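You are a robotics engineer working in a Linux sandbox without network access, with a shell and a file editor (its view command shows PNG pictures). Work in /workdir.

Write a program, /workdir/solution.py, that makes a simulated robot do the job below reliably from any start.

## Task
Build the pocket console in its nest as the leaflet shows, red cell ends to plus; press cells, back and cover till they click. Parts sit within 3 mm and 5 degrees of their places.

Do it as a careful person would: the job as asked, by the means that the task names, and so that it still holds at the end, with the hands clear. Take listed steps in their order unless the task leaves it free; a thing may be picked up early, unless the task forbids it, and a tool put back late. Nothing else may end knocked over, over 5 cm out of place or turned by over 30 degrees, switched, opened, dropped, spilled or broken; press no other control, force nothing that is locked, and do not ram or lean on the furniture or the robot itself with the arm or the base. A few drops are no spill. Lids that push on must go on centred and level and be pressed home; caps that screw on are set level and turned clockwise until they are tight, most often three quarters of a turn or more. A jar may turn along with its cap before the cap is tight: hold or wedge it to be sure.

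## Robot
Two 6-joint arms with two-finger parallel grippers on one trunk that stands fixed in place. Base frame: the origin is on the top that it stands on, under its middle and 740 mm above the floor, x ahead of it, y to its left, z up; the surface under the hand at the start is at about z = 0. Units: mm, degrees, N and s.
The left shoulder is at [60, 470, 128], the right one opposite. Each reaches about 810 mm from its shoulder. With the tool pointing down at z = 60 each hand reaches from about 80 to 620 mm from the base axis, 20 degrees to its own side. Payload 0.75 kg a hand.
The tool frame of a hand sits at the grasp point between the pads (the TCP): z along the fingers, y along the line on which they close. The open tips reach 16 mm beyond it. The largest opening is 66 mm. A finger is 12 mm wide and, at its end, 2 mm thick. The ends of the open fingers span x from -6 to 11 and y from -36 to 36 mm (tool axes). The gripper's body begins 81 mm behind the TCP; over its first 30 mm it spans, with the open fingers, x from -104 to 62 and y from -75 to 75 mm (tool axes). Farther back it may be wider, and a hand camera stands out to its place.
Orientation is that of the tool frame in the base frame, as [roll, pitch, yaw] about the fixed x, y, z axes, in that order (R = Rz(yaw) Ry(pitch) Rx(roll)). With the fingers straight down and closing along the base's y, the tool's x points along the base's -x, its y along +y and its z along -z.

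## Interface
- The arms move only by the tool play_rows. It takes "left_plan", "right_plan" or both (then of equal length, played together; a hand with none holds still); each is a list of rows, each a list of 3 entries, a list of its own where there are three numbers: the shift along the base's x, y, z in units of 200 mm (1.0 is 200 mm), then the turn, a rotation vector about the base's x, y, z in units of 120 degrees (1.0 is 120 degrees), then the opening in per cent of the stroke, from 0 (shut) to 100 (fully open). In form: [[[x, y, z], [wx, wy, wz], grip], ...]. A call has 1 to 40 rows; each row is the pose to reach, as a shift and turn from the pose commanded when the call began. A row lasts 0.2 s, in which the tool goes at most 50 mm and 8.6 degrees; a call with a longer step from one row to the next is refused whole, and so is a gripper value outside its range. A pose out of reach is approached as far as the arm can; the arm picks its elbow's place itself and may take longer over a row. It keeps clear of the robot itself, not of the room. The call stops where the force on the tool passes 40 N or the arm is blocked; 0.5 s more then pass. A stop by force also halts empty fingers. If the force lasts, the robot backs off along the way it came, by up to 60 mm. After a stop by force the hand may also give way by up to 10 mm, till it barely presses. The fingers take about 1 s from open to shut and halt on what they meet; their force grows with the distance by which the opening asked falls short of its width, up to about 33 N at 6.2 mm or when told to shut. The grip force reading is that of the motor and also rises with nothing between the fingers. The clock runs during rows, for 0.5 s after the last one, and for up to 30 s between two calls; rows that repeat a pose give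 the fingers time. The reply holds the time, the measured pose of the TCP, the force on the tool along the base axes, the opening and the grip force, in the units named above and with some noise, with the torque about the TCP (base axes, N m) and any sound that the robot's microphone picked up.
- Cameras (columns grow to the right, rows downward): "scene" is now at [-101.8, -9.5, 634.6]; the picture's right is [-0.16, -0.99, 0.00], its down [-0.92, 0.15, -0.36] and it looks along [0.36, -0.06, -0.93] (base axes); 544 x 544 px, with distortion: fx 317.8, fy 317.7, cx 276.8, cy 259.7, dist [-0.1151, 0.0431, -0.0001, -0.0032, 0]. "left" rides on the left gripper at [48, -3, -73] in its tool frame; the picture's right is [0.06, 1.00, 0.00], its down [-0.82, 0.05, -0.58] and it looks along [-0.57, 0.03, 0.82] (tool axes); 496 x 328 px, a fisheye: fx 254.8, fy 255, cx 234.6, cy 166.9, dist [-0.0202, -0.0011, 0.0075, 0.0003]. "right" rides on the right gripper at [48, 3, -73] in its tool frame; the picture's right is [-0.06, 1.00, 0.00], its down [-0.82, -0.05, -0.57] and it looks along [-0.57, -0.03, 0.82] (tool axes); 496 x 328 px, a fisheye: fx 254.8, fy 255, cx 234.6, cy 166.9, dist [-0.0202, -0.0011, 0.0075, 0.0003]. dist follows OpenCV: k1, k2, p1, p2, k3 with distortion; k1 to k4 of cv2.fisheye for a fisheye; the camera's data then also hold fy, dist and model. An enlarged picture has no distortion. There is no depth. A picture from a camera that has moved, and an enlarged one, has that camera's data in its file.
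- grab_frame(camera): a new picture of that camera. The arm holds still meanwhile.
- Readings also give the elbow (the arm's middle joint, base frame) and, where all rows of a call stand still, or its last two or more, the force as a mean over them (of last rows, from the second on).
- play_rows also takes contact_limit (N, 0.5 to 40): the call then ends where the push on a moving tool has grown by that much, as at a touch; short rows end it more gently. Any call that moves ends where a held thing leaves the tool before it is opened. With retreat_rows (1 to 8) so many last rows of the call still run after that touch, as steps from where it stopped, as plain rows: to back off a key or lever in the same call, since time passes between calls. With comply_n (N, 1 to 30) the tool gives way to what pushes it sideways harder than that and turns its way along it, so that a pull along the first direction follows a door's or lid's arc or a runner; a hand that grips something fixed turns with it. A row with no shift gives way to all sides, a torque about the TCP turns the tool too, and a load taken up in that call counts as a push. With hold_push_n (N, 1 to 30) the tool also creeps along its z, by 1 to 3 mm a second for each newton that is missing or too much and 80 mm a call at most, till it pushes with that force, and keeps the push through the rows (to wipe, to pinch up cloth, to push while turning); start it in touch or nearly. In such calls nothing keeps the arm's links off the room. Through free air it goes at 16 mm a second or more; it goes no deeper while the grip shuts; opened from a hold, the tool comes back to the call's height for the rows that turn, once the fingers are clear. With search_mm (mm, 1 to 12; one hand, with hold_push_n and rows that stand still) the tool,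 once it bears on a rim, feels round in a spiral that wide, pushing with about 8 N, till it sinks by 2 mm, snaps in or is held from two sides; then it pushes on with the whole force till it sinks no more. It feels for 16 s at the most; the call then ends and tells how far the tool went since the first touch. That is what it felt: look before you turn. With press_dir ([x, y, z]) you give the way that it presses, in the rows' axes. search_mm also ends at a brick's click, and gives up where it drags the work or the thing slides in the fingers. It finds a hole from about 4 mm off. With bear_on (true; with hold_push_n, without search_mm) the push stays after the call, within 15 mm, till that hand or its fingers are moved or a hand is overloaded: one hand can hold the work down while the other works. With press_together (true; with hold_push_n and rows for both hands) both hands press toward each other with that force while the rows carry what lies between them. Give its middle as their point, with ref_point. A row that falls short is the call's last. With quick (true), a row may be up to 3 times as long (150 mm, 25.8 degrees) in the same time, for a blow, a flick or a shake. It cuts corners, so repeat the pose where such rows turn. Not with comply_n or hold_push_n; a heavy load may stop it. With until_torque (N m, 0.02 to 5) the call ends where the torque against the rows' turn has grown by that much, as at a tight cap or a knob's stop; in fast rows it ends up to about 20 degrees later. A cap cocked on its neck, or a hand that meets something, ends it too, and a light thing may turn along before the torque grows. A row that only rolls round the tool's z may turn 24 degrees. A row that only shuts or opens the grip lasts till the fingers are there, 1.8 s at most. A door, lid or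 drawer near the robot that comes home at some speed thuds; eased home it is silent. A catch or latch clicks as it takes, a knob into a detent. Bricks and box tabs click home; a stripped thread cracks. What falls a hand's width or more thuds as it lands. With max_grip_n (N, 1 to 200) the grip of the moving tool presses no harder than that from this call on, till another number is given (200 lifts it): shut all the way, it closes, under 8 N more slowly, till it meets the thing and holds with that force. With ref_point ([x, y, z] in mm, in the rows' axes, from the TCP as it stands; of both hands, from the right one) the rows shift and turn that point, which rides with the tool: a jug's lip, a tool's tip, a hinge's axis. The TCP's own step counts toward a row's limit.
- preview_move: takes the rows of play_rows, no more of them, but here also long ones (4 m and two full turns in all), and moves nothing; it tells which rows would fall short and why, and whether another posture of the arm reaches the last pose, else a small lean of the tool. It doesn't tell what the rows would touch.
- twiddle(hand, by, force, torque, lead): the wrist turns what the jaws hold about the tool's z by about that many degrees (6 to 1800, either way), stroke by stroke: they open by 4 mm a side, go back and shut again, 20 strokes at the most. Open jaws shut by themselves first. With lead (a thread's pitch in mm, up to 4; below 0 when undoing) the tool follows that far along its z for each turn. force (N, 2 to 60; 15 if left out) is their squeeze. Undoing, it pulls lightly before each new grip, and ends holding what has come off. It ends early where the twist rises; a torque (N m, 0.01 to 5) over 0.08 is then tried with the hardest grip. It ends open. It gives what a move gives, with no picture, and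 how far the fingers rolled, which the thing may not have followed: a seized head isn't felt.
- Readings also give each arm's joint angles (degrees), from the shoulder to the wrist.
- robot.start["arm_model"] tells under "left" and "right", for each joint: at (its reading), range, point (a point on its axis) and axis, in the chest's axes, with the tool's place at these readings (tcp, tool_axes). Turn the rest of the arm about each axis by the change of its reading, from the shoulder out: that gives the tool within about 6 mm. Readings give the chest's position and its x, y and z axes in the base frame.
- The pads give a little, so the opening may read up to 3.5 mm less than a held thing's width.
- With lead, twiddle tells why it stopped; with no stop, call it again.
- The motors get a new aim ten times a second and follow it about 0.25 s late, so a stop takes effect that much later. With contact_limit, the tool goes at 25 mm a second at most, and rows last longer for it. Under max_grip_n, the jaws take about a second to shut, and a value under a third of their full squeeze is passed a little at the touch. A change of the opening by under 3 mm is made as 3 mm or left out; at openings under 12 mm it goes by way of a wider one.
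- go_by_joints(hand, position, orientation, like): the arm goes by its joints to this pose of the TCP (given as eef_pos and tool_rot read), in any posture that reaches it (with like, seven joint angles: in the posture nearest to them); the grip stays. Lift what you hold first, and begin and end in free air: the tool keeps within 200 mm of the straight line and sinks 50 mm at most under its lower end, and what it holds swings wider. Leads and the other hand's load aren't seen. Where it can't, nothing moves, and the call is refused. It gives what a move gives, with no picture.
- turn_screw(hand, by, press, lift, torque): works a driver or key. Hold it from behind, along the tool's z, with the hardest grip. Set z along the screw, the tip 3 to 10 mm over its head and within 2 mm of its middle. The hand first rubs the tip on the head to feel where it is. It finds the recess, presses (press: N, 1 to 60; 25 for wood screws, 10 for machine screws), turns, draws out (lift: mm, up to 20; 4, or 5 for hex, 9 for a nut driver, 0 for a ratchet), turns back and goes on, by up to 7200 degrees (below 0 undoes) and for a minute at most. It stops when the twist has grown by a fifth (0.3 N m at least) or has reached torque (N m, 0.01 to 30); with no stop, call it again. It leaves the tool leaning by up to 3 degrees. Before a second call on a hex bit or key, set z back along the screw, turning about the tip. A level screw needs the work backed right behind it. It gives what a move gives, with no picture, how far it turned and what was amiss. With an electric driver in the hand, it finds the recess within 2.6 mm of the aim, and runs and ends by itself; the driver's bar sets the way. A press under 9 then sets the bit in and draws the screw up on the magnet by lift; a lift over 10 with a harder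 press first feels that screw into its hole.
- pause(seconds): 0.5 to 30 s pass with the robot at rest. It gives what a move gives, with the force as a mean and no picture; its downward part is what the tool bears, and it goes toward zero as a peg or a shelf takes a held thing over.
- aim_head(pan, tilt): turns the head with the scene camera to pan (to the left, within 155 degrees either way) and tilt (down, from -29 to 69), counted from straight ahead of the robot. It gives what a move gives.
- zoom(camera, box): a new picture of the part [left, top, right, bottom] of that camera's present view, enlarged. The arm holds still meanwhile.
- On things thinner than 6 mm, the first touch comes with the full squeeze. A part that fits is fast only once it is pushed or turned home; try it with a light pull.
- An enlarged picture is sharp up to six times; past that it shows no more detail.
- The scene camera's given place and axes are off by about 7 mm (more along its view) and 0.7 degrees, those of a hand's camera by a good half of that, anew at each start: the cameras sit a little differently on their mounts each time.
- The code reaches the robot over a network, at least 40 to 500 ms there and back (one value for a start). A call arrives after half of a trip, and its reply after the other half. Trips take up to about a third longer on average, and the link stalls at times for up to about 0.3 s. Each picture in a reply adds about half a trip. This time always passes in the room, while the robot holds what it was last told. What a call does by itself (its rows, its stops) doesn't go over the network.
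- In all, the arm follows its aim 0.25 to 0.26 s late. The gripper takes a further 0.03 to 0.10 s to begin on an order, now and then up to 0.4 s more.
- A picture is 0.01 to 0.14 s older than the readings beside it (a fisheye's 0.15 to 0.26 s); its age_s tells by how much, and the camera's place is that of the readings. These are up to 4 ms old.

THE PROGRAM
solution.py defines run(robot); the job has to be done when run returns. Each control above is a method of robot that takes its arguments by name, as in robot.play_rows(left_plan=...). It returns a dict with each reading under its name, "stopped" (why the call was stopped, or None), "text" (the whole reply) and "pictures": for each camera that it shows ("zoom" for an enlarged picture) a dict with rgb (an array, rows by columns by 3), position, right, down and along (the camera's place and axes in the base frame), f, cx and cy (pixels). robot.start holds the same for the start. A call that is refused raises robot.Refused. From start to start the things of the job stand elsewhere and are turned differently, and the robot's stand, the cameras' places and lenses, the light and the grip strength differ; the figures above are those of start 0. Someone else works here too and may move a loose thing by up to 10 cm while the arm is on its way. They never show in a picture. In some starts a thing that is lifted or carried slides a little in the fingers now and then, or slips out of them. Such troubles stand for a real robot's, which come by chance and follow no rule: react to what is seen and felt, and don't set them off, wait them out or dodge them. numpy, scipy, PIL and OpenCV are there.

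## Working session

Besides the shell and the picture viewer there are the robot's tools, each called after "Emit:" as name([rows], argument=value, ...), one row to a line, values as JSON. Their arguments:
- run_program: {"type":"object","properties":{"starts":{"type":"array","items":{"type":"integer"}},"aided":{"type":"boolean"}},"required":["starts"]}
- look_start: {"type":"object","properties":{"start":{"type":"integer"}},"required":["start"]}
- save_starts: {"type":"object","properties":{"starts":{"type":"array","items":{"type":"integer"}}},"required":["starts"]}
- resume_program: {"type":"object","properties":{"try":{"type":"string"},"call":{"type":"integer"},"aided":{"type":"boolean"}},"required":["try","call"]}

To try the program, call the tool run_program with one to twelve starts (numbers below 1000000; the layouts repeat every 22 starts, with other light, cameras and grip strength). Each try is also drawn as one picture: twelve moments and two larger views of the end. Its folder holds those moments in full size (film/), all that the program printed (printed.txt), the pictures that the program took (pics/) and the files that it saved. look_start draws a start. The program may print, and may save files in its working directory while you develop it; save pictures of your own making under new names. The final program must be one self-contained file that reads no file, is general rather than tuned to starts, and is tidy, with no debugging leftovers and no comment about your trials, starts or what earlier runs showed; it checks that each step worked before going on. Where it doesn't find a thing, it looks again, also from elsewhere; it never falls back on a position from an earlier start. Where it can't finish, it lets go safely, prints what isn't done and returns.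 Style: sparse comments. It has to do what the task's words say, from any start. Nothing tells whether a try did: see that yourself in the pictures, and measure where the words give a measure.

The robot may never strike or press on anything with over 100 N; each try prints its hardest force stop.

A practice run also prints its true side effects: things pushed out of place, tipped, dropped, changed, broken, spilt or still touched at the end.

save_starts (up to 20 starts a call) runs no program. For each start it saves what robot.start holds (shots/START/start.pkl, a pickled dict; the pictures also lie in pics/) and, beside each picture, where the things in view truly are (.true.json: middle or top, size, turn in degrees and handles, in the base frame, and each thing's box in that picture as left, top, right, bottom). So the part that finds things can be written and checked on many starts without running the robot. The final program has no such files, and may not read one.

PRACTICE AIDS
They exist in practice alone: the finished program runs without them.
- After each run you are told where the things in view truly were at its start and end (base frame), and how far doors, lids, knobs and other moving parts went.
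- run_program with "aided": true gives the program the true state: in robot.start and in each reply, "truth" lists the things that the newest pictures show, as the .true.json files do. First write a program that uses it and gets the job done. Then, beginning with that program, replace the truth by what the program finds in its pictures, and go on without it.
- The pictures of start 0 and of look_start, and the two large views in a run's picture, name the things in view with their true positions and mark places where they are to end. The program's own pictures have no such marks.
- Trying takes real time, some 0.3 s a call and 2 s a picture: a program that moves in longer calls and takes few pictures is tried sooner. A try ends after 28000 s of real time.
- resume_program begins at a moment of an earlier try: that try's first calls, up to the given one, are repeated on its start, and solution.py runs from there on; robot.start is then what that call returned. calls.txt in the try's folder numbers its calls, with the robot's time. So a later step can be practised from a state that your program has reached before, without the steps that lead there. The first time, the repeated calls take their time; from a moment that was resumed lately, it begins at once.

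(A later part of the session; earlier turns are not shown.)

```bash
cd /workdir && ls && wc -l src/*.py && cat build.sh && cat exp/log.py exp/e0.py && cat src/a_geom.py src/b_kin.py
```

```text
_all.py
an1.py
an2.py
an3.py
an4.py
an5.py
an6.py
an7.py
an8.py
ba.py
board.pkl
build.sh
dev.py
dev2.py
exp
face.pkl
face3.pkl
fing.pkl
keys.pkl
kin.pkl
kin1.py
kin2.py
kin3.py
kp.pkl
lg.sh
loose.pkl
m.py
m_board.py
m_board2.py
m_face.py
m_face2.py
m_face3.py
m_fing.py
m_fing2.py
m_fing3.py
m_keys.py
m_keys2.py
m_keys3.py
m_loose.py
m_loose2.py
mock.py
mock0.txt
mockrun
mont.py
pics
runs
shots
snap
solution.py
src
start0
t1.py
t10.py
t11.py
t12.py
t13.py
t14.py
t2.py
t3.py
t4.py
t5.py
t6.py
t7.py
t8.py
t9.py
tc1.py
tc2.py
v
   84 src/a_geom.py
   40 src/b_kin.py
   55 src/c_cam.py
  301 src/d_shape.py
   74 src/d_tint.py
  172 src/e_models.py
   46 src/e_pose.py
  389 src/f_arm.py
  266 src/g_bench.py
   94 src/h_parts.py
   92 src/i_plan.py
  212 src/j_job.py
 1825 total
#!/bin/sh
cat src/*.py exp/log.py exp/$1.py > ${2:-solution.py}


import pickle, time
LOG=[]; _P=[]
def say(*a):
    _P.append(' '.join(str(np.round(x,2)) if isinstance(x,(float,np.ndarray,np.floating)) else str(x) for x in a)); open('say.txt','a').write(_P[-1]+'\n')
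np.set_printoptions(precision=2,suppress=True,linewidth=200)
NPIC=[0]; VIEWS={}; NOW=[0.0]; BENCH=[None]
_pic=Eye.picture
def _picture(self,point=None,radius=0.0):
    v=_pic(self,point,radius); NPIC[0]+=1; v.n=NPIC[0]; v.eye=self.name; v.width=getattr(self,'width',0)
    d={k:x for k,x in v.__dict__.items() if k not in('rgb','own','slopes')}; d['hand']=self.T; d['t']=NOW[0]; d['q']=getattr(self,'q',None)
    d['jpg']=cv2.imencode('.jpg',v.rgb[...,::-1],[cv2.IMWRITE_JPEG_QUALITY,96,cv2.IMWRITE_JPEG_SAMPLING_FACTOR,cv2.IMWRITE_JPEG_SAMPLING_FACTOR_444])[1]
    b=BENCH[0]
    if b: d['world']={t.name:t.T for t in b.fixtures+[p for p in b.parts if b.ground(p) is not None]}
    VIEWS[v.n]=d
    return v
Eye.picture=_picture
_read=Arm.read
def _rd(self,reply):
    _read(self,reply); NOW[0]=reply['time']
    LOG.append(dict(kind='read',arm=self.name,t=reply['time'],q=self.q.copy(),T=self.T if self in self.calibration.slots else None,cmd=getattr(self,'command',None),w=self.width,opening=getattr(self,'opening',66),f=reply[self.name+'_ft_force'],ff=reply[self.name+'_finger_force'],stopped=reply.get('stopped'),truth=reply.get('truth'),
       extra={k:v for k,v in reply.items() if not k.startswith(('left','right','chest','head','pictures','text','truth','time','stopped','arm_model'))}))
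    if LOG[-1]['extra'] or reply.get('stopped'): say('     EXTRA',LOG[-1]['extra'],reply.get('stopped'))
    for line in reply.get('text','').split('\n'):
        if any(w in line.lower() for w in ('click','sound','thud','heard')): say('     TEXT',line)
Arm.read=_rd
import traceback
def _short(x):
    if isinstance(x,Fit): return f'Fit({x.score:.2f},{int(x.count)})'
    if isinstance(x,(Part,Fixture,Eye)): return x.name
    if isinstance(x,np.ndarray) and x.shape==(4,4): return f'<{x[0,3]:.1f} {x[1,3]:.1f} {x[2,3]:.1f} l{lean(x):.0f}>'
    if isinstance(x,np.ndarray): return str(x) if x.size<7 else '..'
    if isinstance(x,(float,np.floating)): return f'{x:.2f}'
    if isinstance(x,(tuple,list)): return '('+' '.join(_short(y) for y in x[:7])+')'
    if isinstance(x,Grip): return f'grip{x.width}/{x.centre[2]}'
    return str(x)[:40]
DEPTH=[0]
def watch(cls,name,args=True):
    f=getattr(cls,name)
    def g(self,*a,**k):
        t0=NOW[0]; n0=len(LOG); DEPTH[0]+=1; r='?'
        try:
            r=f(self,*a,**k); return r
        except Exception as e: r='!! '+str(e); raise
        finally:
            DEPTH[0]-=1; calls=sum(l['kind']=='read' for l in LOG[n0:])
            say(f'{t0:4.0f}+{NOW[0]-t0:<3.0f}#{NPIC[0]:<3}'+' '*DEPTH[0]+name,*([_short(x) for x in a[:args if args is not True else 9]] if args else []),f'[{calls}]','->',r if isinstance(r,str) else _short(r))
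            LOG.append(dict(kind='call',name=name,t0=t0,t=NOW[0],n0=n0,a=[x for x in a if isinstance(x,np.ndarray)]))
    setattr(cls,name,g)
for n in ('creep','sink','feel','align'): watch(Arm,n,1)
for n in ('study','locate','measure','choose_grasp','resting','pick','set_down','seat','sits','let_go','fit_in','attempt','press','recover','look_round','calibrate'): watch(Builder,n,2)
_lih=Builder.look_in_hand
def _look(self,arm):
    L=arm.load.local.copy(); r=_lih(self,arm); m=shift(*arm.load.shape.middle); say('     in hand moved',gap(L@m,arm.load.local@m),'width',arm.width); return r
Builder.look_in_hand=_look
_fit=fit
def fit(views,shape,T,*a,**k):
    F=_fit(views,shape,T,*a,**k); b=BENCH[0]
    name=([t.name for t in [b.face,b.keys,b.boards]+b.parts if t.shape is shape] or ['other'])[0] if b else '?'
    LOG.append(dict(kind='fit',name=name,views=[getattr(v,'n',0) for v in views],T0=T,T=F.T,score=F.score,count=F.count,t=NOW[0]))
    return F
_obs=Calibration.observe
def _observe(self,eye,fixture,found):
    c=shift(*apply(inv(found.T),found.centre)); d=gap(fixture.T@c,found.T@c); T=_obs(self,eye,fixture,found)
    say(f'{NOW[0]:4.0f}    #{NPIC[0]:<3}   obs',eye.name,fixture.name,found.score,int(found.count),d); return T
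Calibration.observe=_observe
_bi=Bench.__init__
def _binit(self,robot):
    _bi(self,robot); BENCH[0]=self
Bench.__init__=_binit
def dump(): pickle.dump(dict(log=LOG,views=VIEWS),open('log.pkl','wb'))
_sits=Builder.sits
def _s(self,arm,part):
    r=_sits(self,arm,part); F=[l for l in LOG if l['kind']=='fit'][-2:]; say('     SITS',part.name,r,self.miss,[round(f['score'],2) for f in F]); return r
Builder.sits=_s
_push=Arm.push
def _p(self,f):
    T=self.T; _push(self,f); say('     push',f,gap(T,self.T),'z',self.T[2,3],'f',np.array(self.reply[self.name+'_ft_force']),self.clicked)
Arm.push=_p
_mv=Arm.move
def _m(self,*poses):
    _mv(self,*poses); LOG.append(dict(kind='move',arm=self.name,t=NOW[0],miss=gap(poses[-1],self.T),T=poses[-1]))
Arm.move=_m
_run=run
def run(robot):
    try: _run(robot)
    except Exception: say(traceback.format_exc()[-1500:]); print('CRASH')
    finally: dump()
import copy
from functools import lru_cache

import cv2
import numpy as np
from scipy import ndimage
from scipy.linalg import block_diag
from scipy.spatial.distance import cdist
from scipy.spatial.transform import Rotation


# ---------------------------------------------------------------- geometry

def rot(vector_deg):
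    return cv2.Rodrigues(np.radians(np.asarray(vector_deg, float)))[0]


def rotvec(R):
    return np.degrees(Rotation.from_matrix(R[:3, :3]).as_rotvec())


def pose(p=(0, 0, 0), R=None):
    T = np.eye(4)
    T[:3, 3] = p
    if R is not None:
        T[:3, :3] = R
    return T


def turn(x=0.0, y=0.0, z=0.0):
    return pose(R=rot([x, y, z]))


def shift(x=0.0, y=0.0, z=0.0):
    return pose([x, y, z])


def inv(T):
    return pose(-T[:3, :3].T @ T[:3, 3], T[:3, :3].T)


def apply(T, points):
    return np.asarray(points, float) @ T[:3, :3].T + T[:3, 3]


def unit(v):
    v = np.asarray(v, float)
    return v / np.maximum(np.linalg.norm(v, axis=-1, keepdims=True), 1e-12)


def wrap(angle, period=360.0):
    return (angle + period / 2) % period - period / 2


def heading(T):
    return np.degrees(np.arctan2(T[1, 0] - T[0, 1], T[0, 0] + T[1, 1]))


def lean(T):
    return np.degrees(np.arccos(np.clip(T[2, 2], -1, 1)))


def slant(hand):
    return 180 - lean(hand)


def between(a, b):
    axis = np.cross(a, b)
    return rot(unit(axis) * np.degrees(np.arctan2(np.linalg.norm(axis), np.dot(a, b))))


def blend(A, B, s):
    return pose(A[:3, 3] + s * (B[:3, 3] - A[:3, 3]), rot(s * rotvec(B[:3, :3] @ A[:3, :3].T)) @ A[:3, :3])


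def gap(A, B):
    return np.concatenate([B[:3, 3] - A[:3, 3], rotvec(B[:3, :3] @ A[:3, :3].T)])


def nudge(T, d):
    return pose(T[:3, 3] + d[:3], rot(d[3:]) @ T[:3, :3])


DOWN = turn(y=180)


class Chain:
    """The six moving joints of one arm, in the base frame."""

    def __init__(self, model, chest):
        live = [i for i, (low, high) in enumerate(model["range"]) if high > low]
        self.live = live
        self.at = np.array(model["at"])[live]
        self.range = np.array(model["range"])[live]
        self.point = apply(chest, np.array(model["point"])[live])
        self.axis = unit(np.array(model["axis"])[live] @ chest[:3, :3].T)
        axes = Rotation.from_matrix(np.array(model["tool_axes"]).T).as_matrix()
        self.tool = chest @ pose(model["tcp"], axes)

    def forward(self, q):
        T, points, axes = np.eye(4), [], []
        for point, axis, angle in zip(self.point, self.axis, q - self.at):
            points.append(apply(T, point))
            axes.append(T[:3, :3] @ axis)
            R = rot(axis * angle)
            T = T @ pose(point - R @ point, R)
        T = T @ self.tool
        axes = np.array(axes)
        jacobian = np.vstack([np.radians(np.cross(axes, T[:3, 3] - points)).T, axes.T])
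        return T, jacobian

    def fk(self, q):
        return self.forward(q)[0]

    def ik(self, T, q):
        q = np.array(q, float)
        for _ in range(60):
            now, jacobian = self.forward(q)
            step = np.linalg.lstsq(jacobian, gap(now, T), rcond=1e-5)[0]
            size = np.abs(step).max()
            q += step * min(1.0, 15.0 / max(size, 1e-9))
            if size < 1e-4:
                break
        return q
```

```bash
cd /workdir && cat src/f_arm.py
```

```text
# ---------------------------------------------------------------- the arms

class Trouble(Exception):
    """A step did not work out."""


class Lost(Trouble):
    """A part is not where it was thought to be."""


TIP = pose([3.7, 0, 15.3], rot([0, 0.4, 0]))


class Calibration:
    """Kalman filter for the errors of the arms and the head, and for where the fixtures stand."""

    def __init__(self):
        self.x, self.P, self.slots = np.zeros(0), np.zeros((0, 0)), {}

    def enter(self, key, value, spread):
        if key not in self.slots:
            self.slots[key] = slice(len(self.x), len(self.x) + len(value))
            self.x, self.P = np.r_[self.x, value], block_diag(self.P, np.eye(len(value)))
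        slot = self.slots[key]
        self.P[slot], self.P[:, slot] = 0, 0
        self.x[slot], self.P[slot, slot] = value, np.diag(np.square(spread))

    def of(self, key):
        return self.x[self.slots[key]]

    def miss(self, eye, fixture, seen, centre, x):
        """How far the fixture's place is from where the eye saw it, and how that changes with the estimate."""
        def at(x):
            return gap(eye.posed(x[self.slots[eye]]) @ seen @ centre, fixture.posed(x[self.slots[fixture]]) @ centre)

        r, J = at(x), np.zeros((6, len(x)))
        for k in np.r_[self.slots[eye], self.slots[fixture]]:
            J[:, k] = (at(x + 0.01 * (np.arange(len(x)) == k)) - r) / 0.01
        return r, J

    def doubt(self, eye, fixture):
        J = self.miss(eye, fixture, inv(eye.T) @ fixture.T, np.eye(4), self.x)[1]
        return np.sqrt(np.trace((J @ self.P @ J.T)[:3, :3]))

    def observe(self, eye, fixture, found):
        """Takes in a fit of a fixture, and gives its pose back as the eye now sees it."""
        seen, centre = inv(eye.T) @ found.T, shift(*apply(inv(found.T), found.centre))
        slot, x = self.slots[fixture], self.x
        self.P[slot, slot] += np.diag(np.square([0.15, 0.15, 0.02, 0.05]))
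        noise = 2 * found.doubt + np.diag(np.square([0.3, 0.3, 0.3, 0.12, 0.12, 0.12]))
        for _ in range(2):
            r, J = self.miss(eye, fixture, seen, centre, x)
            r = r + J @ (self.x - x)
            S = J @ self.P @ J.T + noise
            surprise = r @ np.linalg.solve(S, r)
            gain = self.P @ J.T @ np.linalg.inv(S + noise * max(0.0, surprise / 12 - 1))
            x = self.x - gain @ r
        self.x, self.P = x, self.P - gain @ J @ self.P
        return eye.T @ seen


class Eye:
    """Something that carries a camera."""

    def __init__(self, robot, name, calibration, picture):
        self.robot, self.name, self.calibration = robot, name, calibration
        self.lens, self.camera = View(picture), np.eye(4)

    @property
    def T(self):
        return self.posed(self.calibration.of(self))

    def picture(self, point=None, radius=0.0):
        """The whole picture, or an enlarged one of a ball round a point."""
        lens = self.lens
        lens.T = self.T @ self.camera
        if point is None:
            return self.placed(View(self.robot.grab_frame(camera=self.name)["pictures"][self.name]))
        half = np.clip(radius * scale(lens, point), lens.size[0] / 12, lens.size.min() / 2 - 1)
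        u, v = np.clip(lens.project(point), half, lens.size - half)
        box = [float(edge) for edge in (u - half, v - half, u + half, v + half)]
        return self.placed(View(self.robot.zoom(camera=self.name, box=box)["pictures"]["zoom"]))


class Head(Eye):
    def __init__(self, robot, calibration):
        robot.aim_head(pan=0, tilt=68)
        super().__init__(robot, "scene", calibration, robot.grab_frame(camera="scene")["pictures"]["scene"])
        self.mount = self.lens.T
        calibration.enter(self, np.zeros(6), [7, 7, 9, 0.7, 0.7, 0.7])

    def posed(self, errors):
        return nudge(self.mount, errors)

    def placed(self, view):
        view.T, view.own = self.T, []
        return view


class Play:
    """A cloud of guesses at each joint's dead band, narrowed by how the joints answer small commands."""

    BAND = np.array([0.28, 1.0, 0.5, 0.14, 0.25, 0.15])
    CREEP = np.array([0.085, 0.03, 0.1, 0.2, 0.12, 0.2])
    random = np.random.default_rng(0)

    def __init__(self, middle, turning):
        self.turning = turning
        self.middle = middle + self.scatter([0.035, 0.1, 0.07, 0.04, 0.07, 0.07], 0.13)
        self.band = self.BAND * (1 + self.scatter([0.2, 0.08, 0.15, 0.2, 0.25, 0.2], 0))

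    def scatter(self, each, turned):
        noise = self.random.normal(size=(200, 9))
        return noise[:, :6] * each + turned * noise[:, 6:] @ self.turning.T

    def motion(self, lag):
        beyond = lag[..., None, :] - self.middle
        return beyond - (1 - self.CREEP) * np.clip(beyond, -self.band, self.band)

    def learn(self, lag, moved):
        guessed = self.motion(lag) + self.scatter(0.035, 0.035)
        state = np.c_[self.middle, self.band]
        a, b = state - state.mean(0), guessed - guessed.mean(0)
        state += (moved - guessed) @ np.linalg.solve(b.T @ b, b.T @ a)
        self.middle, self.band = state[:, :6] + self.scatter(0.04, 0.045), np.maximum(state[:, 6:], 0.04)

    def best(self, lag, coupling, slopes, goal):
        """The change of the first three joints' commands that comes nearest to a goal for slopes @ motion."""
        wanted = np.linalg.solve(slopes[:3] @ coupling, goal[:3])
        mean, spread = (self.middle.mean(0) - lag)[:3] + wanted, np.diag((self.BAND[:3] + np.abs(wanted) / 2) ** 2)
        for _ in range(6):
            tries = self.random.multivariate_normal(mean, spread, 100)
            misses = self.motion(lag + tries @ coupling.T) @ slopes.T - goal
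            best = tries[np.argsort(np.sum(misses ** 2, 2).mean(1) + 0.05 * np.sum(tries ** 2, 1))[:12]]
            mean, spread = best[:4].mean(0), 1.5 * np.cov(best.T)
        return best[0]


class Arm(Eye):
    """Moves one hand in the calibrated frame, making up for each joint's sag and friction."""

    FRICTION = np.array([0.15, 0.75, 0.35, 0.08, 0.12, 0.12])
    STIFFNESS = np.array([130.0, 130.0, 227.0, 78.0, 100.0, 20.0])

    def __init__(self, robot, name, calibration):
        start = robot.start
        super().__init__(robot, name, calibration, start["pictures"][name])
        chest = pose(start["chest position"], Rotation.from_matrix(np.array(start["chest axes"]).T).as_matrix())
        self.chain = Chain(start["arm_model"][name], chest)
        self.base = self.chain.point[1]
        calibration.enter(self, np.zeros(12), [0.8, 0.6, 0.4, 3, 3, 3, 0.4, 0.4, 0.6, 0.25, 0.25, 0.25])
        self.read(start)
        self.mount = inv(self.tool) @ self.lens.T
        self.camera = inv(TIP) @ self.mount
        self.command, self.opening, self.squeeze, self.load = self.tool, 66, 15.0, None
        self.play, self.lost, self.calibrated, self.clicked = None, True, False, False

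    def read(self, reply):
        name = self.name
        self.tool = pose(reply[name + "_eef_pos"],
                         Rotation.from_euler("xyz", reply[name + "_tool_rot"], degrees=True).as_matrix())
        self.q = self.chain.ik(self.tool, np.array(reply[name + "_joint angles"])[self.chain.live])
        self.width, self.reply = reply[name + "_grip_width"], reply

    def placed(self, view):
        self.tool = view.T @ inv(self.mount)
        self.q = self.chain.ik(self.tool, self.q)
        view.T, view.own = self.T @ self.camera, [(jaws(round(2 * self.width) / 2), self.T)]
        return view

    def errors(self, errors=None):
        errors = self.calibration.of(self) if errors is None else errors
        return errors[:6], TIP @ nudge(np.eye(4), errors[6:])

    def posed(self, errors=None, q=None):
        offsets, tip = self.errors(errors)
        return self.chain.fk((self.q if q is None else q) + offsets) @ tip

    def solve(self, T, near=None, margin=8):
        """Joint readings that put the hand at T with the wrist unflipped, or None."""
        offsets, tip = self.errors()
        tool = T @ inv(tip)
        if near is None:
            out = tool[:3, 3] - 220 * tool[:3, 2] - self.base
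            waist = self.chain.at[0] + self.chain.axis[0, 2] * wrap(np.degrees(
                np.arctan2(out[1], out[0]) - np.arctan2(*(self.chain.point[4] - self.base)[1::-1])))
            near = np.array([waist, 0.0, 110.0, 0.0, 70.0, 0.0])
            axis = self.chain.forward(near)[1][3:, 5]
            level = between(tool[:3, 2], self.chain.fk(near)[:3, 2]) @ tool[:3, :3]
            near[5] = rotvec(level @ self.chain.fk(near)[:3, :3].T) @ axis
        q = self.chain.ik(tool, near + offsets)
        if np.abs(gap(self.chain.fk(q), tool)).max() > 0.01:
            return None
        q = wrap(q - offsets)
        within = np.all((q > self.chain.range[:, 0] + margin) & (q < self.chain.range[:, 1] - margin))
        return q if within and abs(q[3]) < 110 - 2 * margin and min(q[2], q[4]) > 6 + 2 * margin else None

    def above(self, T, height):
        """The pose that much higher, set more upright where the arm's reach asks for it."""
        upright = pose(T[:3, 3], between(T[:3, 2], [0, 0, -1.0]) @ T[:3, :3])
        poses = [shift(z=height) @ blend(T, upright, s) for s in (0, 0.3, 0.6, 1)]
        return next((P for P in poses if self.solve(P, margin=3) is not None), poses[0])

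    def joints(self, T, near=None):
        q = self.solve(T, near, margin=2)
        if q is None:
            raise Trouble(f"the {self.name} arm cannot reach {np.round(T[:3, 3])}")
        return q

    def route(self, poses, q=None):
        """Joint readings through the poses that keep the fingertips on straight lines."""
        path = [self.q if q is None else q]
        for T in poses:
            a = path[-1]
            b = self.joints(T, a if np.linalg.norm(gap(self.posed(q=a), T)[3:]) < 30 else None)
            A, B = (apply(self.chain.fk(end), TIP[:3, 3]) for end in (a, b))
            length = np.linalg.norm(B - A)
            steps = np.linspace(0, 1, 2 + int(max(length / 30, np.abs(b - a).max() / 7)))
            for s in np.r_[steps[1:-1], 0.15 * steps[-2] + 0.85]:
                q = a + s * (b - a)
                on_line = pose(A + s * (B - A), (self.chain.fk(q) @ TIP)[:3, :3])
                path.append(self.chain.ik(on_line @ inv(TIP), q))
            path.append(b)
        return path[1:]

    def batches(self, poses):
        """Cuts commanded poses into the rows of calls."""
        steps, start, last = [], self.command, self.command
        for T in poses:
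            d = gap(last, T)
            n = int(max(np.linalg.norm(d[:3]) / 48, np.linalg.norm(d[3:]) / 8.4)) + 1
            steps, last = steps + [blend(last, T, (i + 1) / n) for i in range(n)], T
        while steps:
            rows = []
            while steps and len(rows) < 40 and not (rows and np.linalg.norm(rows[-1][1]) > 1.37):
                last = steps.pop(0)
                d = gap(start, last)
                rows.append([(d[:3] / 200).tolist(), (d[3:] / 120).tolist(), self.opening / 0.66])
            start = last
            yield {self.name + "_plan": rows}, last

    def lead(self, q):
        """By how much the joints' commands exceed their readings when friction bears none of the arm's weight."""
        reach = np.linalg.norm((self.chain.fk(q)[:3, 3] - self.base)[:2])
        return np.array([0, -0.5 - 0.0015 * reach, -0.3, 0, 0.02, 0])

    def at_rest(self, q):
        return self.chain.fk(q + self.lead(q))

    def send(self, poses):
        for plan, self.command in self.batches(poses):
            self.read(self.robot.play_rows(max_grip_n=self.squeeze, **plan))
            self.clicked |= "click" in self.reply["text"].lower()
            if self.reply["stopped"]:
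                self.command, self.lost, self.play = self.tool, True, None
                raise Trouble(f"the {self.name} arm was stopped: {self.reply['stopped']}")

    def can_go(self, path):
        """Asks the robot whether its own body is in the way."""
        plan = next(self.batches([self.at_rest(q) for q in path]))[0]
        return "fall short" not in self.robot.preview_move(**plan)["text"]

    def regain(self):
        """Commands the present pose outright, in free air, so that the command is known again."""
        T = self.at_rest(self.q)
        like = np.zeros(7)
        like[self.chain.live] = self.q
        self.read(self.robot.go_by_joints(hand=self.name, position=T[:3, 3].tolist(), like=like.tolist(),
                                          orientation=Rotation.from_matrix(T[:3, :3]).as_euler("xyz", True).tolist()))
        self.command, self.lost, self.play = T, False, None

    def follow(self, path):
        """Goes along joint readings, leaning into each joint's friction on the way and easing off at the end."""
        aims, way, last = [], np.zeros(6), self.q
        for q in path:
            way = np.where(np.abs(q - last) > 0.012, np.sign(q - last), way)
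            aims.append(self.chain.fk(q + self.lead(q) + way * self.FRICTION))
            last = q
        self.play = None
        self.send(aims + aims[-1:] + [self.at_rest(last)])
        if np.abs(self.q - last).max() > 4:
            self.command, self.lost = self.at_rest(self.q), True
            raise Trouble(f"the {self.name} arm fell short")

    def move(self, *poses):
        self.follow(self.route(poses))

    def slopes(self):
        """The fingertips' motion for each joint."""
        tool, J = self.chain.forward(self.q)
        J[:3] += np.radians(np.cross(J[3:].T, tool[:3, :3] @ TIP[:3, 3]).T)
        return J

    def align(self, T, within):
        """Turns the hand about the upright; the robot follows turns only to some tenths of a degree."""
        for _ in range(6):
            miss = gap(self.T, T)[5]
            if abs(miss) < within:
                return
            self.play = None
            self.send([nudge(self.command @ TIP, np.r_[np.zeros(5), miss]) @ inv(TIP)] * 2)

    def step(self, move, T):
        """Shifts the fingertips a little, keeping the hand turned like T; gives the height they should have lost."""
        before, slopes = self.q, self.slopes()
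        aim = self.chain.ik(self.command, before)
        rates = np.linalg.inv(self.chain.forward(aim)[1])
        self.play = self.play or Play(self.lead(before), rates[:, 3:])
        shifting = np.linalg.inv(rates[:3, :3])
        weights = np.r_[1, 1, 0.65, np.full(3, 0.1 + (self.load.shape.size / 200 if self.load else 0))]
        goal = np.r_[move, np.clip(gap(self.T, T)[3:], -1, 1)]
        change = self.play.best(aim - before, rates[:, :3] @ shifting, weights[:, None] * slopes, weights * goal)
        self.send([shift(*shifting @ change) @ self.command] * 2)
        lag = self.chain.ik(self.command, before) - before
        expected = -slopes[2] @ self.play.motion(lag).mean(0)
        self.play.learn(lag, self.q - before)
        return expected

    def creep(self, T, within=(0.4, 0.7), pace=3.0, tries=20):
        """Feels its way to T along the hand's axis, keeping to that line; gives what is left."""
        axis = T[:3, 2] if slant(T) > 25 else np.array([0, 0, 1.0])
        for _ in range(tries):
            left = gap(self.T, T)[:3]
            along, across = left @ axis, left - (left @ axis) * axis
            if np.linalg.norm(across) < within[0] and abs(along) < within[1]:
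                break
            on = np.clip(0.75 * along, -pace, pace) * np.clip(2 - np.linalg.norm(across) / (within[0] + 0.6), 0, 1)
            self.step(np.clip(across, -4, 4) + on * axis, T)
        return gap(self.T, T)[:3]

    def sink(self, T, pace=1.3):
        """Goes straight down to T, or until something bears the hand; gives the height that is left."""
        owed, free, left = 0.0, copy.copy(self.play), gap(self.T, T)[:3]
        while left[2] < -0.3 and owed < 3.2:
            expected = self.step(np.r_[np.clip(left[:2], -0.8, 0.8), max(left[2] - 0.4, -pace)], T)
            sunk, left = gap(self.T, T)[2] - left[2], gap(self.T, T)[:3]
            owed += max(expected, 0.5) - sunk
            if sunk > max(0.3, 0.6 * expected):
                owed, free = 0.0, copy.copy(self.play)
        self.play = free
        return -left[2]

    def feel(self, T, radius):
        """Slides lightly over a rim in a widening spiral round T; gives T moved to where the hand sank, or None."""
        rim, free = self.T[2, 3], self.play
        for k in range(1, 19):
            offset = radius * (0.25 + k / 24) * np.array([np.cos(k * 0.9), np.sin(k * 0.9)])
            self.play = copy.copy(free)
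            self.step(np.r_[1.3 * (gap(self.T, T)[:2] + offset), -1.2], T)
            self.play = free
            if self.T[2, 3] < rim - 0.9:
                return shift(*-gap(self.T, T)[:2]) @ T
        return None

    def push(self, force):
        """Winds the joints up so that the fingertips press straight down with so many newtons more."""
        wind = np.degrees(np.degrees(self.slopes()[2]) / -1000 * force / self.STIFFNESS)
        aim, n = self.chain.ik(self.command, self.q), 2 + int(abs(force) / 4)
        self.send([self.chain.fk(aim + wind * (k + 1) / n) for k in range(n)])

    def set_opening(self, width):
        width = int(np.clip(round(width), 0, 66))
        if width != self.opening:
            self.opening = width
            self.send([self.command] * 3)

    def find_fingers(self):
        """Measures how the camera sits on the hand."""
        views = []
        for width in (66, 24):
            self.set_opening(width)
            tips = [apply(self.T, [0, y, -4]) for y in ((-33, 33) if width > 30 else (0,))]
            views.append([self.picture(tip, 24) for tip in tips])
            for view in views[-1]:
                view.T = self.camera
        starts = [shift(x, y, z) for x, y, z in ((0, 0, 0), (4, 4, 0), (4, -4, 0), (-4, 4, 0), (-4, -4, 0))]
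        spread = (5, 5, 5, 0.4, 0.4, 0.4)
        rough = max((fit(views[0], jaws(66), T, reach=4, spread=spread, prior=np.eye(4), count=150) for T in starts),
                    key=lambda found: found.score)
        fits = [fit(group, jaws(width), rough.T, reach=1, spread=spread, prior=np.eye(4), centre=np.zeros(3))
                for group, width in zip(views, (66, 24))]
        if min(found.score for found in fits) < 0.6:
            raise Trouble(f"the {self.name} fingers were not made out")
        weights = [np.linalg.inv(found.doubt) for found in fits]
        mean = np.linalg.solve(sum(weights), sum(w @ gap(np.eye(4), found.T) for w, found in zip(weights, fits)))
        self.camera = inv(nudge(np.eye(4), mean)) @ self.camera
        self.set_opening(66)
```

```bash
cd /workdir && cat src/g_bench.py
```

```text
# ---------------------------------------------------------------- the things on the bench

class Fixture:
    """A tray, or the face in its nest; the calibration keeps its place."""

    def __init__(self, name, calibration, shape, under=None):
        self.name, self.calibration, self.shape, self.under = name, calibration, shape, under

    @staticmethod
    def posed(place):
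        return shift(*place[:3]) @ turn(z=place[3])

    @property
    def T(self):
        return self.posed(self.calibration.of(self))


class Part:
    """A loose part; it is on a fixture, another part or a hand, or on nothing while its place is unknown.

    It goes from its home on a tray to its seat on a base, and meets that seat's rim at the entry height.
    turns is the order of its symmetry about z, and axis the one that it is round about, if any.
    """

    def __init__(self, name, shape, tray, home, base, seat, entry, grips, presses=(), turns=1, axis=None, squeeze=15.0):
        self.name, self.shape, self.tray, self.base, self.seat, self.entry = name, shape, tray, base, seat, entry
        self.grips, self.presses, self.turns, self.axis, self.squeeze = grips, presses, turns, axis, squeeze
        self.on, self.local = (None, None) if home is None else (tray, shift(*home))
        self.home, self.known, self.big = self.local, home is not None, shape.size > 30
        self.points = np.vstack([skin(solid, max(1.2, shape.size / 25)) for solid in shape.solids])

    @property
    def T(self):
        return self.on.T @ self.local

    @property
    def middle(self):
        return apply(self.T, self.shape.middle)

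    def put(self, on, T):
        self.on, self.local = on, inv(on.T) @ T

    def like(self, T, other):
        """Of the poses that look the same as T, the one turned most like the other."""
        if self.axis is not None:
            return pose(T[:3, 3], between(other[:3, self.axis], T[:3, self.axis]) @ other[:3, :3])
        return max((T @ turn(z=360 * k / self.turns) for k in range(self.turns)),
                   key=lambda same: np.trace(same[:3, :3].T @ other[:3, :3]))


class Grip:
    """Jaws closing to a width on a band at a height, their ends reaching past it by the bite; or from end to end."""

    def __init__(self, width, height, bite=0.0, sides=range(0, 360, 15), endwise=False, y=0.0):
        self.width, self.bite, self.sides, self.endwise, self.centre = width, bite, sides, endwise, (0, y, height)

    def hand(self, side, pitch=0.0):
        tip = turn(x=np.sign(pitch) * 90) if self.endwise else turn(y=pitch)
        return shift(*self.centre) @ turn(z=side) @ tip @ shift(z=-self.bite) @ DOWN

    def pitches(self):
        sizes = np.array([90] if self.endwise else [0, 10, 20, 32, 45, 60, 75, 90, 105, 120, 135, 150])
        return np.unique([sizes, -sizes])


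def parts_list(face, keys, boards):
    """The parts in the leaflet's order."""
    across_x, across_y = (-90, 90), (0, 180)
    key_grips = [Grip(12.6, 8.5, 1.6), Grip(12.6, 9.6, 1.4), Grip(12.6, 6.6, 1.2), Grip(11, 5.5, 1.5, endwise=True)]
    board = Part("board", board_shape(), boards, (2, 0, 14.4), face, shift(z=32), 5.2,
                 [Grip(48, 0.8, 1.8, across_x)], squeeze=22)
    back = Part("back", back_shape(), boards, (76, 0, 4), face, shift(z=WALL), 3, [Grip(57.8, 10, 2, across_x)],
                [Grip(49, 16.6, 0, across_x), Grip(40, 16.6, 0, across_x, y=45), Grip(40, 16.6, 0, across_x, y=-45)],
                turns=2, squeeze=22)
    return [
        Part("speaker", speaker_shape(), keys, None, face, shift(-16, 47, FLOOR), 2.6,
             [Grip(12, 6.7, 1.3), Grip(18, 2.4, 1.3), Grip(8.1, 4, 1.5, endwise=True)], axis=2),
        Part("screen", screen_shape(), keys, (52, 46, 10), face, shift(z=FLOOR), 3.8, [Grip(49.5, 4.2, 1.7, across_y)]),
        Part("teal key", round_key_shape(TEAL), keys, None, face, shift(9, 42, 16.8), 5.3, key_grips, axis=2),
        Part("orange key", round_key_shape(ORANGE), keys, None, face, shift(1, 57, 16.8), 5.3, key_grips, axis=2),
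        Part("cross key", cross_key_shape(), keys, None, face, shift(-3, -50, 16.7), 5.4,
             [Grip(25, 8.5, 1.6), Grip(25, 9.6, 1.4), Grip(11, 5.5, 1.5, endwise=True)], turns=4),
        *[Part(name, shoulder_key_shape(), keys, (-50.5, home, 10), face, shift(27.55, seat, FLOOR), 9.9,
               [Grip(7.75, 6.5, 1.7, across_x), Grip(9.4, 4.7, 1.5, across_x, endwise=True)])
          for name, home, seat in (("left shoulder key", 34, 52), ("right shoulder key", -30, -52))],
        Part("oval pad", oval_pad_shape(), keys, (-2, -58, 10), face, shift(5, 49.5, 24.8) @ turn(z=28.07), 3.1,
             [Grip(14.7, 4.9, 1.4, across_x)], turns=2, squeeze=10),
        Part("round pad", round_pad_shape(), keys, (54, -60, 10), face, shift(-3, -50, 24.4), 3.3,
             [Grip(25.1, 5, 1.1)], turns=4, squeeze=10),
        board,
        *[Part(name, cell_shape(), boards, (home, -46, 14.8), board, shift(seat, 0, 7.3), 8.5,
               [Grip(10, 0, 2.0, across_x)], [Grip(14, 5, 0, across_y)], axis=1, squeeze=22)
          for name, home, seat in (("far cell", -56, 13), ("near cell", -88, -13))],
        back,
        Part("cover", cover_shape(), boards, (-72, 46, 11.6), back, shift(z=13.1), 3.7, [Grip(46.4, 5.7, 1.3, across_x)],
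             [Grip(20, 7, 0, across_x)], turns=2)]


def vantage(point, distance, yaw, slant):
    """The hand's pose whose camera sees a point over the fingers, slant degrees from the upright."""
    T = turn(z=yaw) @ turn(y=20 - slant) @ DOWN
    seen = np.array([44, 0, -88]) + rot([0, -20, 0]) @ [0, 0, distance]
    return pose(point - T[:3, :3] @ seen, T[:3, :3])


class Bench:
    """What stands where, and how to get a hand there and look at it."""

    def __init__(self, robot):
        self.robot, self.calibration = robot, Calibration()
        self.head = Head(robot, self.calibration)
        self.left, self.right = (Arm(robot, name, self.calibration) for name in ("left", "right"))
        self.face = Fixture("face", self.calibration, face_shape(), nest_shape())
        self.keys = Fixture("key tray", self.calibration, key_tray_shape())
        self.boards = Fixture("board tray", self.calibration, board_tray_shape())
        self.fixtures, self.parts = [], parts_list(self.face, self.keys, self.boards)

    def bodies(self, *without):
        known = [part for part in self.parts if self.ground(part) is not None]
        return ([TABLE, FEET] + [(fixture.under, fixture.T) for fixture in self.fixtures if fixture.under]
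                + [(thing.shape, thing.T) for thing in self.fixtures + known if thing not in without])

    def ground(self, thing):
        """The fixture or hand that a thing rests on in the end."""
        while isinstance(thing, Part):
            thing = thing.on
        return thing if isinstance(thing, Arm) or thing in self.fixtures else None

    def nearest(self, point):
        return min(self.fixtures, key=lambda f: (f.under or f.shape).clearance(apply(inv(f.T), [point]), 400))

    def level(self, point, *without):
        """The height of what lies under a point."""
        return 200 - cast(self.bodies(*without), np.r_[point[:2], 200], np.array([[0, 0, -1.0]]))[0][0]

    def clearance(self, points, bodies, within=4.0):
        return min(shape.clearance(apply(inv(T), points), within) for shape, T in bodies)

    def room_for(self, hand, width, bodies):
        """The gap that the fingers keep; the hand's bulk must keep 8 mm more."""
        fingers, bulk = hand_points(width)
        return min(self.clearance(apply(hand, fingers), bodies),
                   self.clearance(apply(hand, bulk), bodies + [POST_AND_LEAFLET], 12) - 8)

    # ---- moving

    def travel(self, arm, T):
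        """Goes to a pose over the top of whatever stands between."""
        points = np.vstack(hand_points(round(arm.width)) + ((apply(arm.load.local, arm.load.points),) if arm.load else ()))
        a, b = arm.T[:2, 3], T[:2, 3]
        route = np.linspace(a, b, 2 + int(np.linalg.norm(b - a) / 15))
        reach, top = 45 + (arm.load.shape.size if arm.load else 0), 13.0
        for shape, P in self.bodies(arm.load)[2:]:
            near = cdist(apply(P, shape.middles)[:, :2], route).min(1) < shape.radii + reach
            top = max([top] + [apply(P, np.r_[s.low, s.high])[:, 2].max() for s, n in zip(shape.solids, near) if n])
        for more in (0, 25, 50, 90):
            ends = [arm.above(P, more + max(0.0, top + 8 - apply(P, points)[:, 2].min())) for P in (arm.T, T)]
            path = arm.route([high for high, low in zip(ends, (arm.T, T)) if high[2, 3] > low[2, 3] + 1] + [T])
            rooms = [self.room_for(arm.posed(q=q), round(arm.width), [TABLE, FEET]) for q in [arm.q] + path]
            if min(rooms) > min(rooms[0], rooms[-1], 2.0) - 1:
                break
        arm.follow(path)
        if arm.lost:
            arm.regain()

    def park(self, arm):
        T = shift(205, np.sign(arm.base[1]) * 330, 170) @ DOWN
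        if np.linalg.norm(gap(arm.T, T)) > 30:
            self.travel(arm, T)

    def take_turn(self, arm):
        self.park(self.left if arm is self.right else self.right)
        if not arm.calibrated:
            self.calibrate(arm)

    def view_from(self, arm, point, distance, yaws, slant):
        """Goes to the first of the vantages that is free and in easy reach, and tells its yaw."""
        bodies = self.bodies(arm.load)
        for further in (0, 30, 60):
            for yaw in yaws:
                T = vantage(point, distance + further, yaw, slant)
                q = arm.solve(T)
                if q is not None and self.room_for(T, round(arm.width), bodies) >= 3.9 and arm.can_go([q]):
                    self.travel(arm, T)
                    return yaw
        raise Trouble(f"the {arm.name} hand has no view of {np.round(point)}")

    # ---- fixtures

    def around(self, *without):
        bodies = self.bodies(*without)
        return lambda view: bodies + view.own

    def hunt(self, view, fixture, reach):
        """Fits a fixture that may be well off its expected place."""
        others, shape, best = self.around(fixture)(view), fixture.shape, Fit(fixture.T)
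        sight, wide = unit(view.T[:3, 3] - fixture.T[:3, 3]), (20, 20, 20, 5, 5, 5)
        for depth in (0, 8, -8, 16, -16):
            T = slide(view, shape, shift(*depth * sight) @ fixture.T, others, reach, (-6, -3, 0, 3, 6))[0]
            for span in (6, 3):
                moved = [(s, T @ inv(fixture.T) @ P) for s, P in others[2:-len(view.own) or None]]
                found = fit([view], shape, T, moved + view.own + [(TABLE[0], T)], span, wide)
                T = found.T
            best = max(best, found, key=lambda f: f.score * min(1, f.count / 60))
        return best

    def survey(self, eye, fixture, views=None, centre=None):
        """Measures a fixture, and with it the eye's own errors; gives its pose as seen, or None."""
        views = views or [eye.picture()]
        doubt, found = self.calibration.doubt(eye, fixture), Fit(fixture.T)
        if doubt < 2:
            found = fit(views, fixture.shape, fixture.T, self.around(fixture), 1.5, (2, 2, 1.5, 1, 1, 1), centre=centre)
        if found.score < GOOD + 0.08:
            found = max(found, self.hunt(views[0], fixture, np.clip(3 * doubt, 10, 40)), key=lambda f: f.score)
        if found.score < GOOD or found.count < 40:
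            return None
        if np.linalg.norm(gap(found.T, fixture.T)[:2]) > 2.5 + 4 * doubt:
            self.calibration.enter(fixture, self.calibration.of(fixture), [20, 20, 0.3, 10])
        return self.calibration.observe(eye, fixture, found)

    def overview(self, fixture):
        return self.head.picture(fixture.T[:3, 3] + [0, 0, 10], 1.15 * fixture.shape.size + 25)

    def find_fixture(self, fixture):
        """Searches the head's picture for a fixture."""
        if fixture in self.fixtures:
            self.fixtures.remove(fixture)
        group = [(shape, np.eye(4)) for shape in (fixture.shape, fixture.under) if shape]
        group += [(part.shape, part.local) for part in self.parts if part.on is fixture]
        sheet = Sheet(self.head.picture(), self.bodies(), np.array([160, 0, 10.0]), (180, 430), 3.0)
        self.fixtures.append(fixture)
        for _, point, yaw in sheet.matches(group, np.arange(-60, 61, 4)):
            self.calibration.enter(fixture, [*point[:2], 0, yaw], [12, 12, 0.7, 3])
            if self.survey(self.head, fixture, [self.overview(fixture)]) is not None:
                return
        self.fixtures.remove(fixture)
        raise Trouble(f"the {fixture.name} was not found")

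    def look_round(self):
        """Lets the head check that the fixtures stand where they are thought to."""
        self.park(self.left)
        self.park(self.right)
        for fixture in (self.face, self.keys, self.boards):
            if fixture not in self.fixtures or self.survey(self.head, fixture, [self.overview(fixture)]) is None:
                self.find_fixture(fixture)

    def calibrate(self, arm):
        inward, tray = -np.sign(arm.base[1]), self.keys if arm is self.right else self.boards
        self.park(arm)
        arm.find_fingers()
        for fixture, distance, yaw, slant in ((tray, 220, 0, 20), (tray, 190, 90 * inward, 40),
                                              (self.face, 180, 90 * inward, 15), (self.face, 170, 0, 30)):
            for attempt in range(3):
                self.view_from(arm, fixture.T[:3, 3], distance + 25 * attempt, yaw + np.array([0, 25, -25]), slant)
                if self.survey(arm, fixture) is not None:
                    break
                if attempt:
                    self.look_round()
            else:
                raise Trouble(f"the {arm.name} hand could not measure the {fixture.name}")
        arm.calibrated = True


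GOOD = 0.62
```

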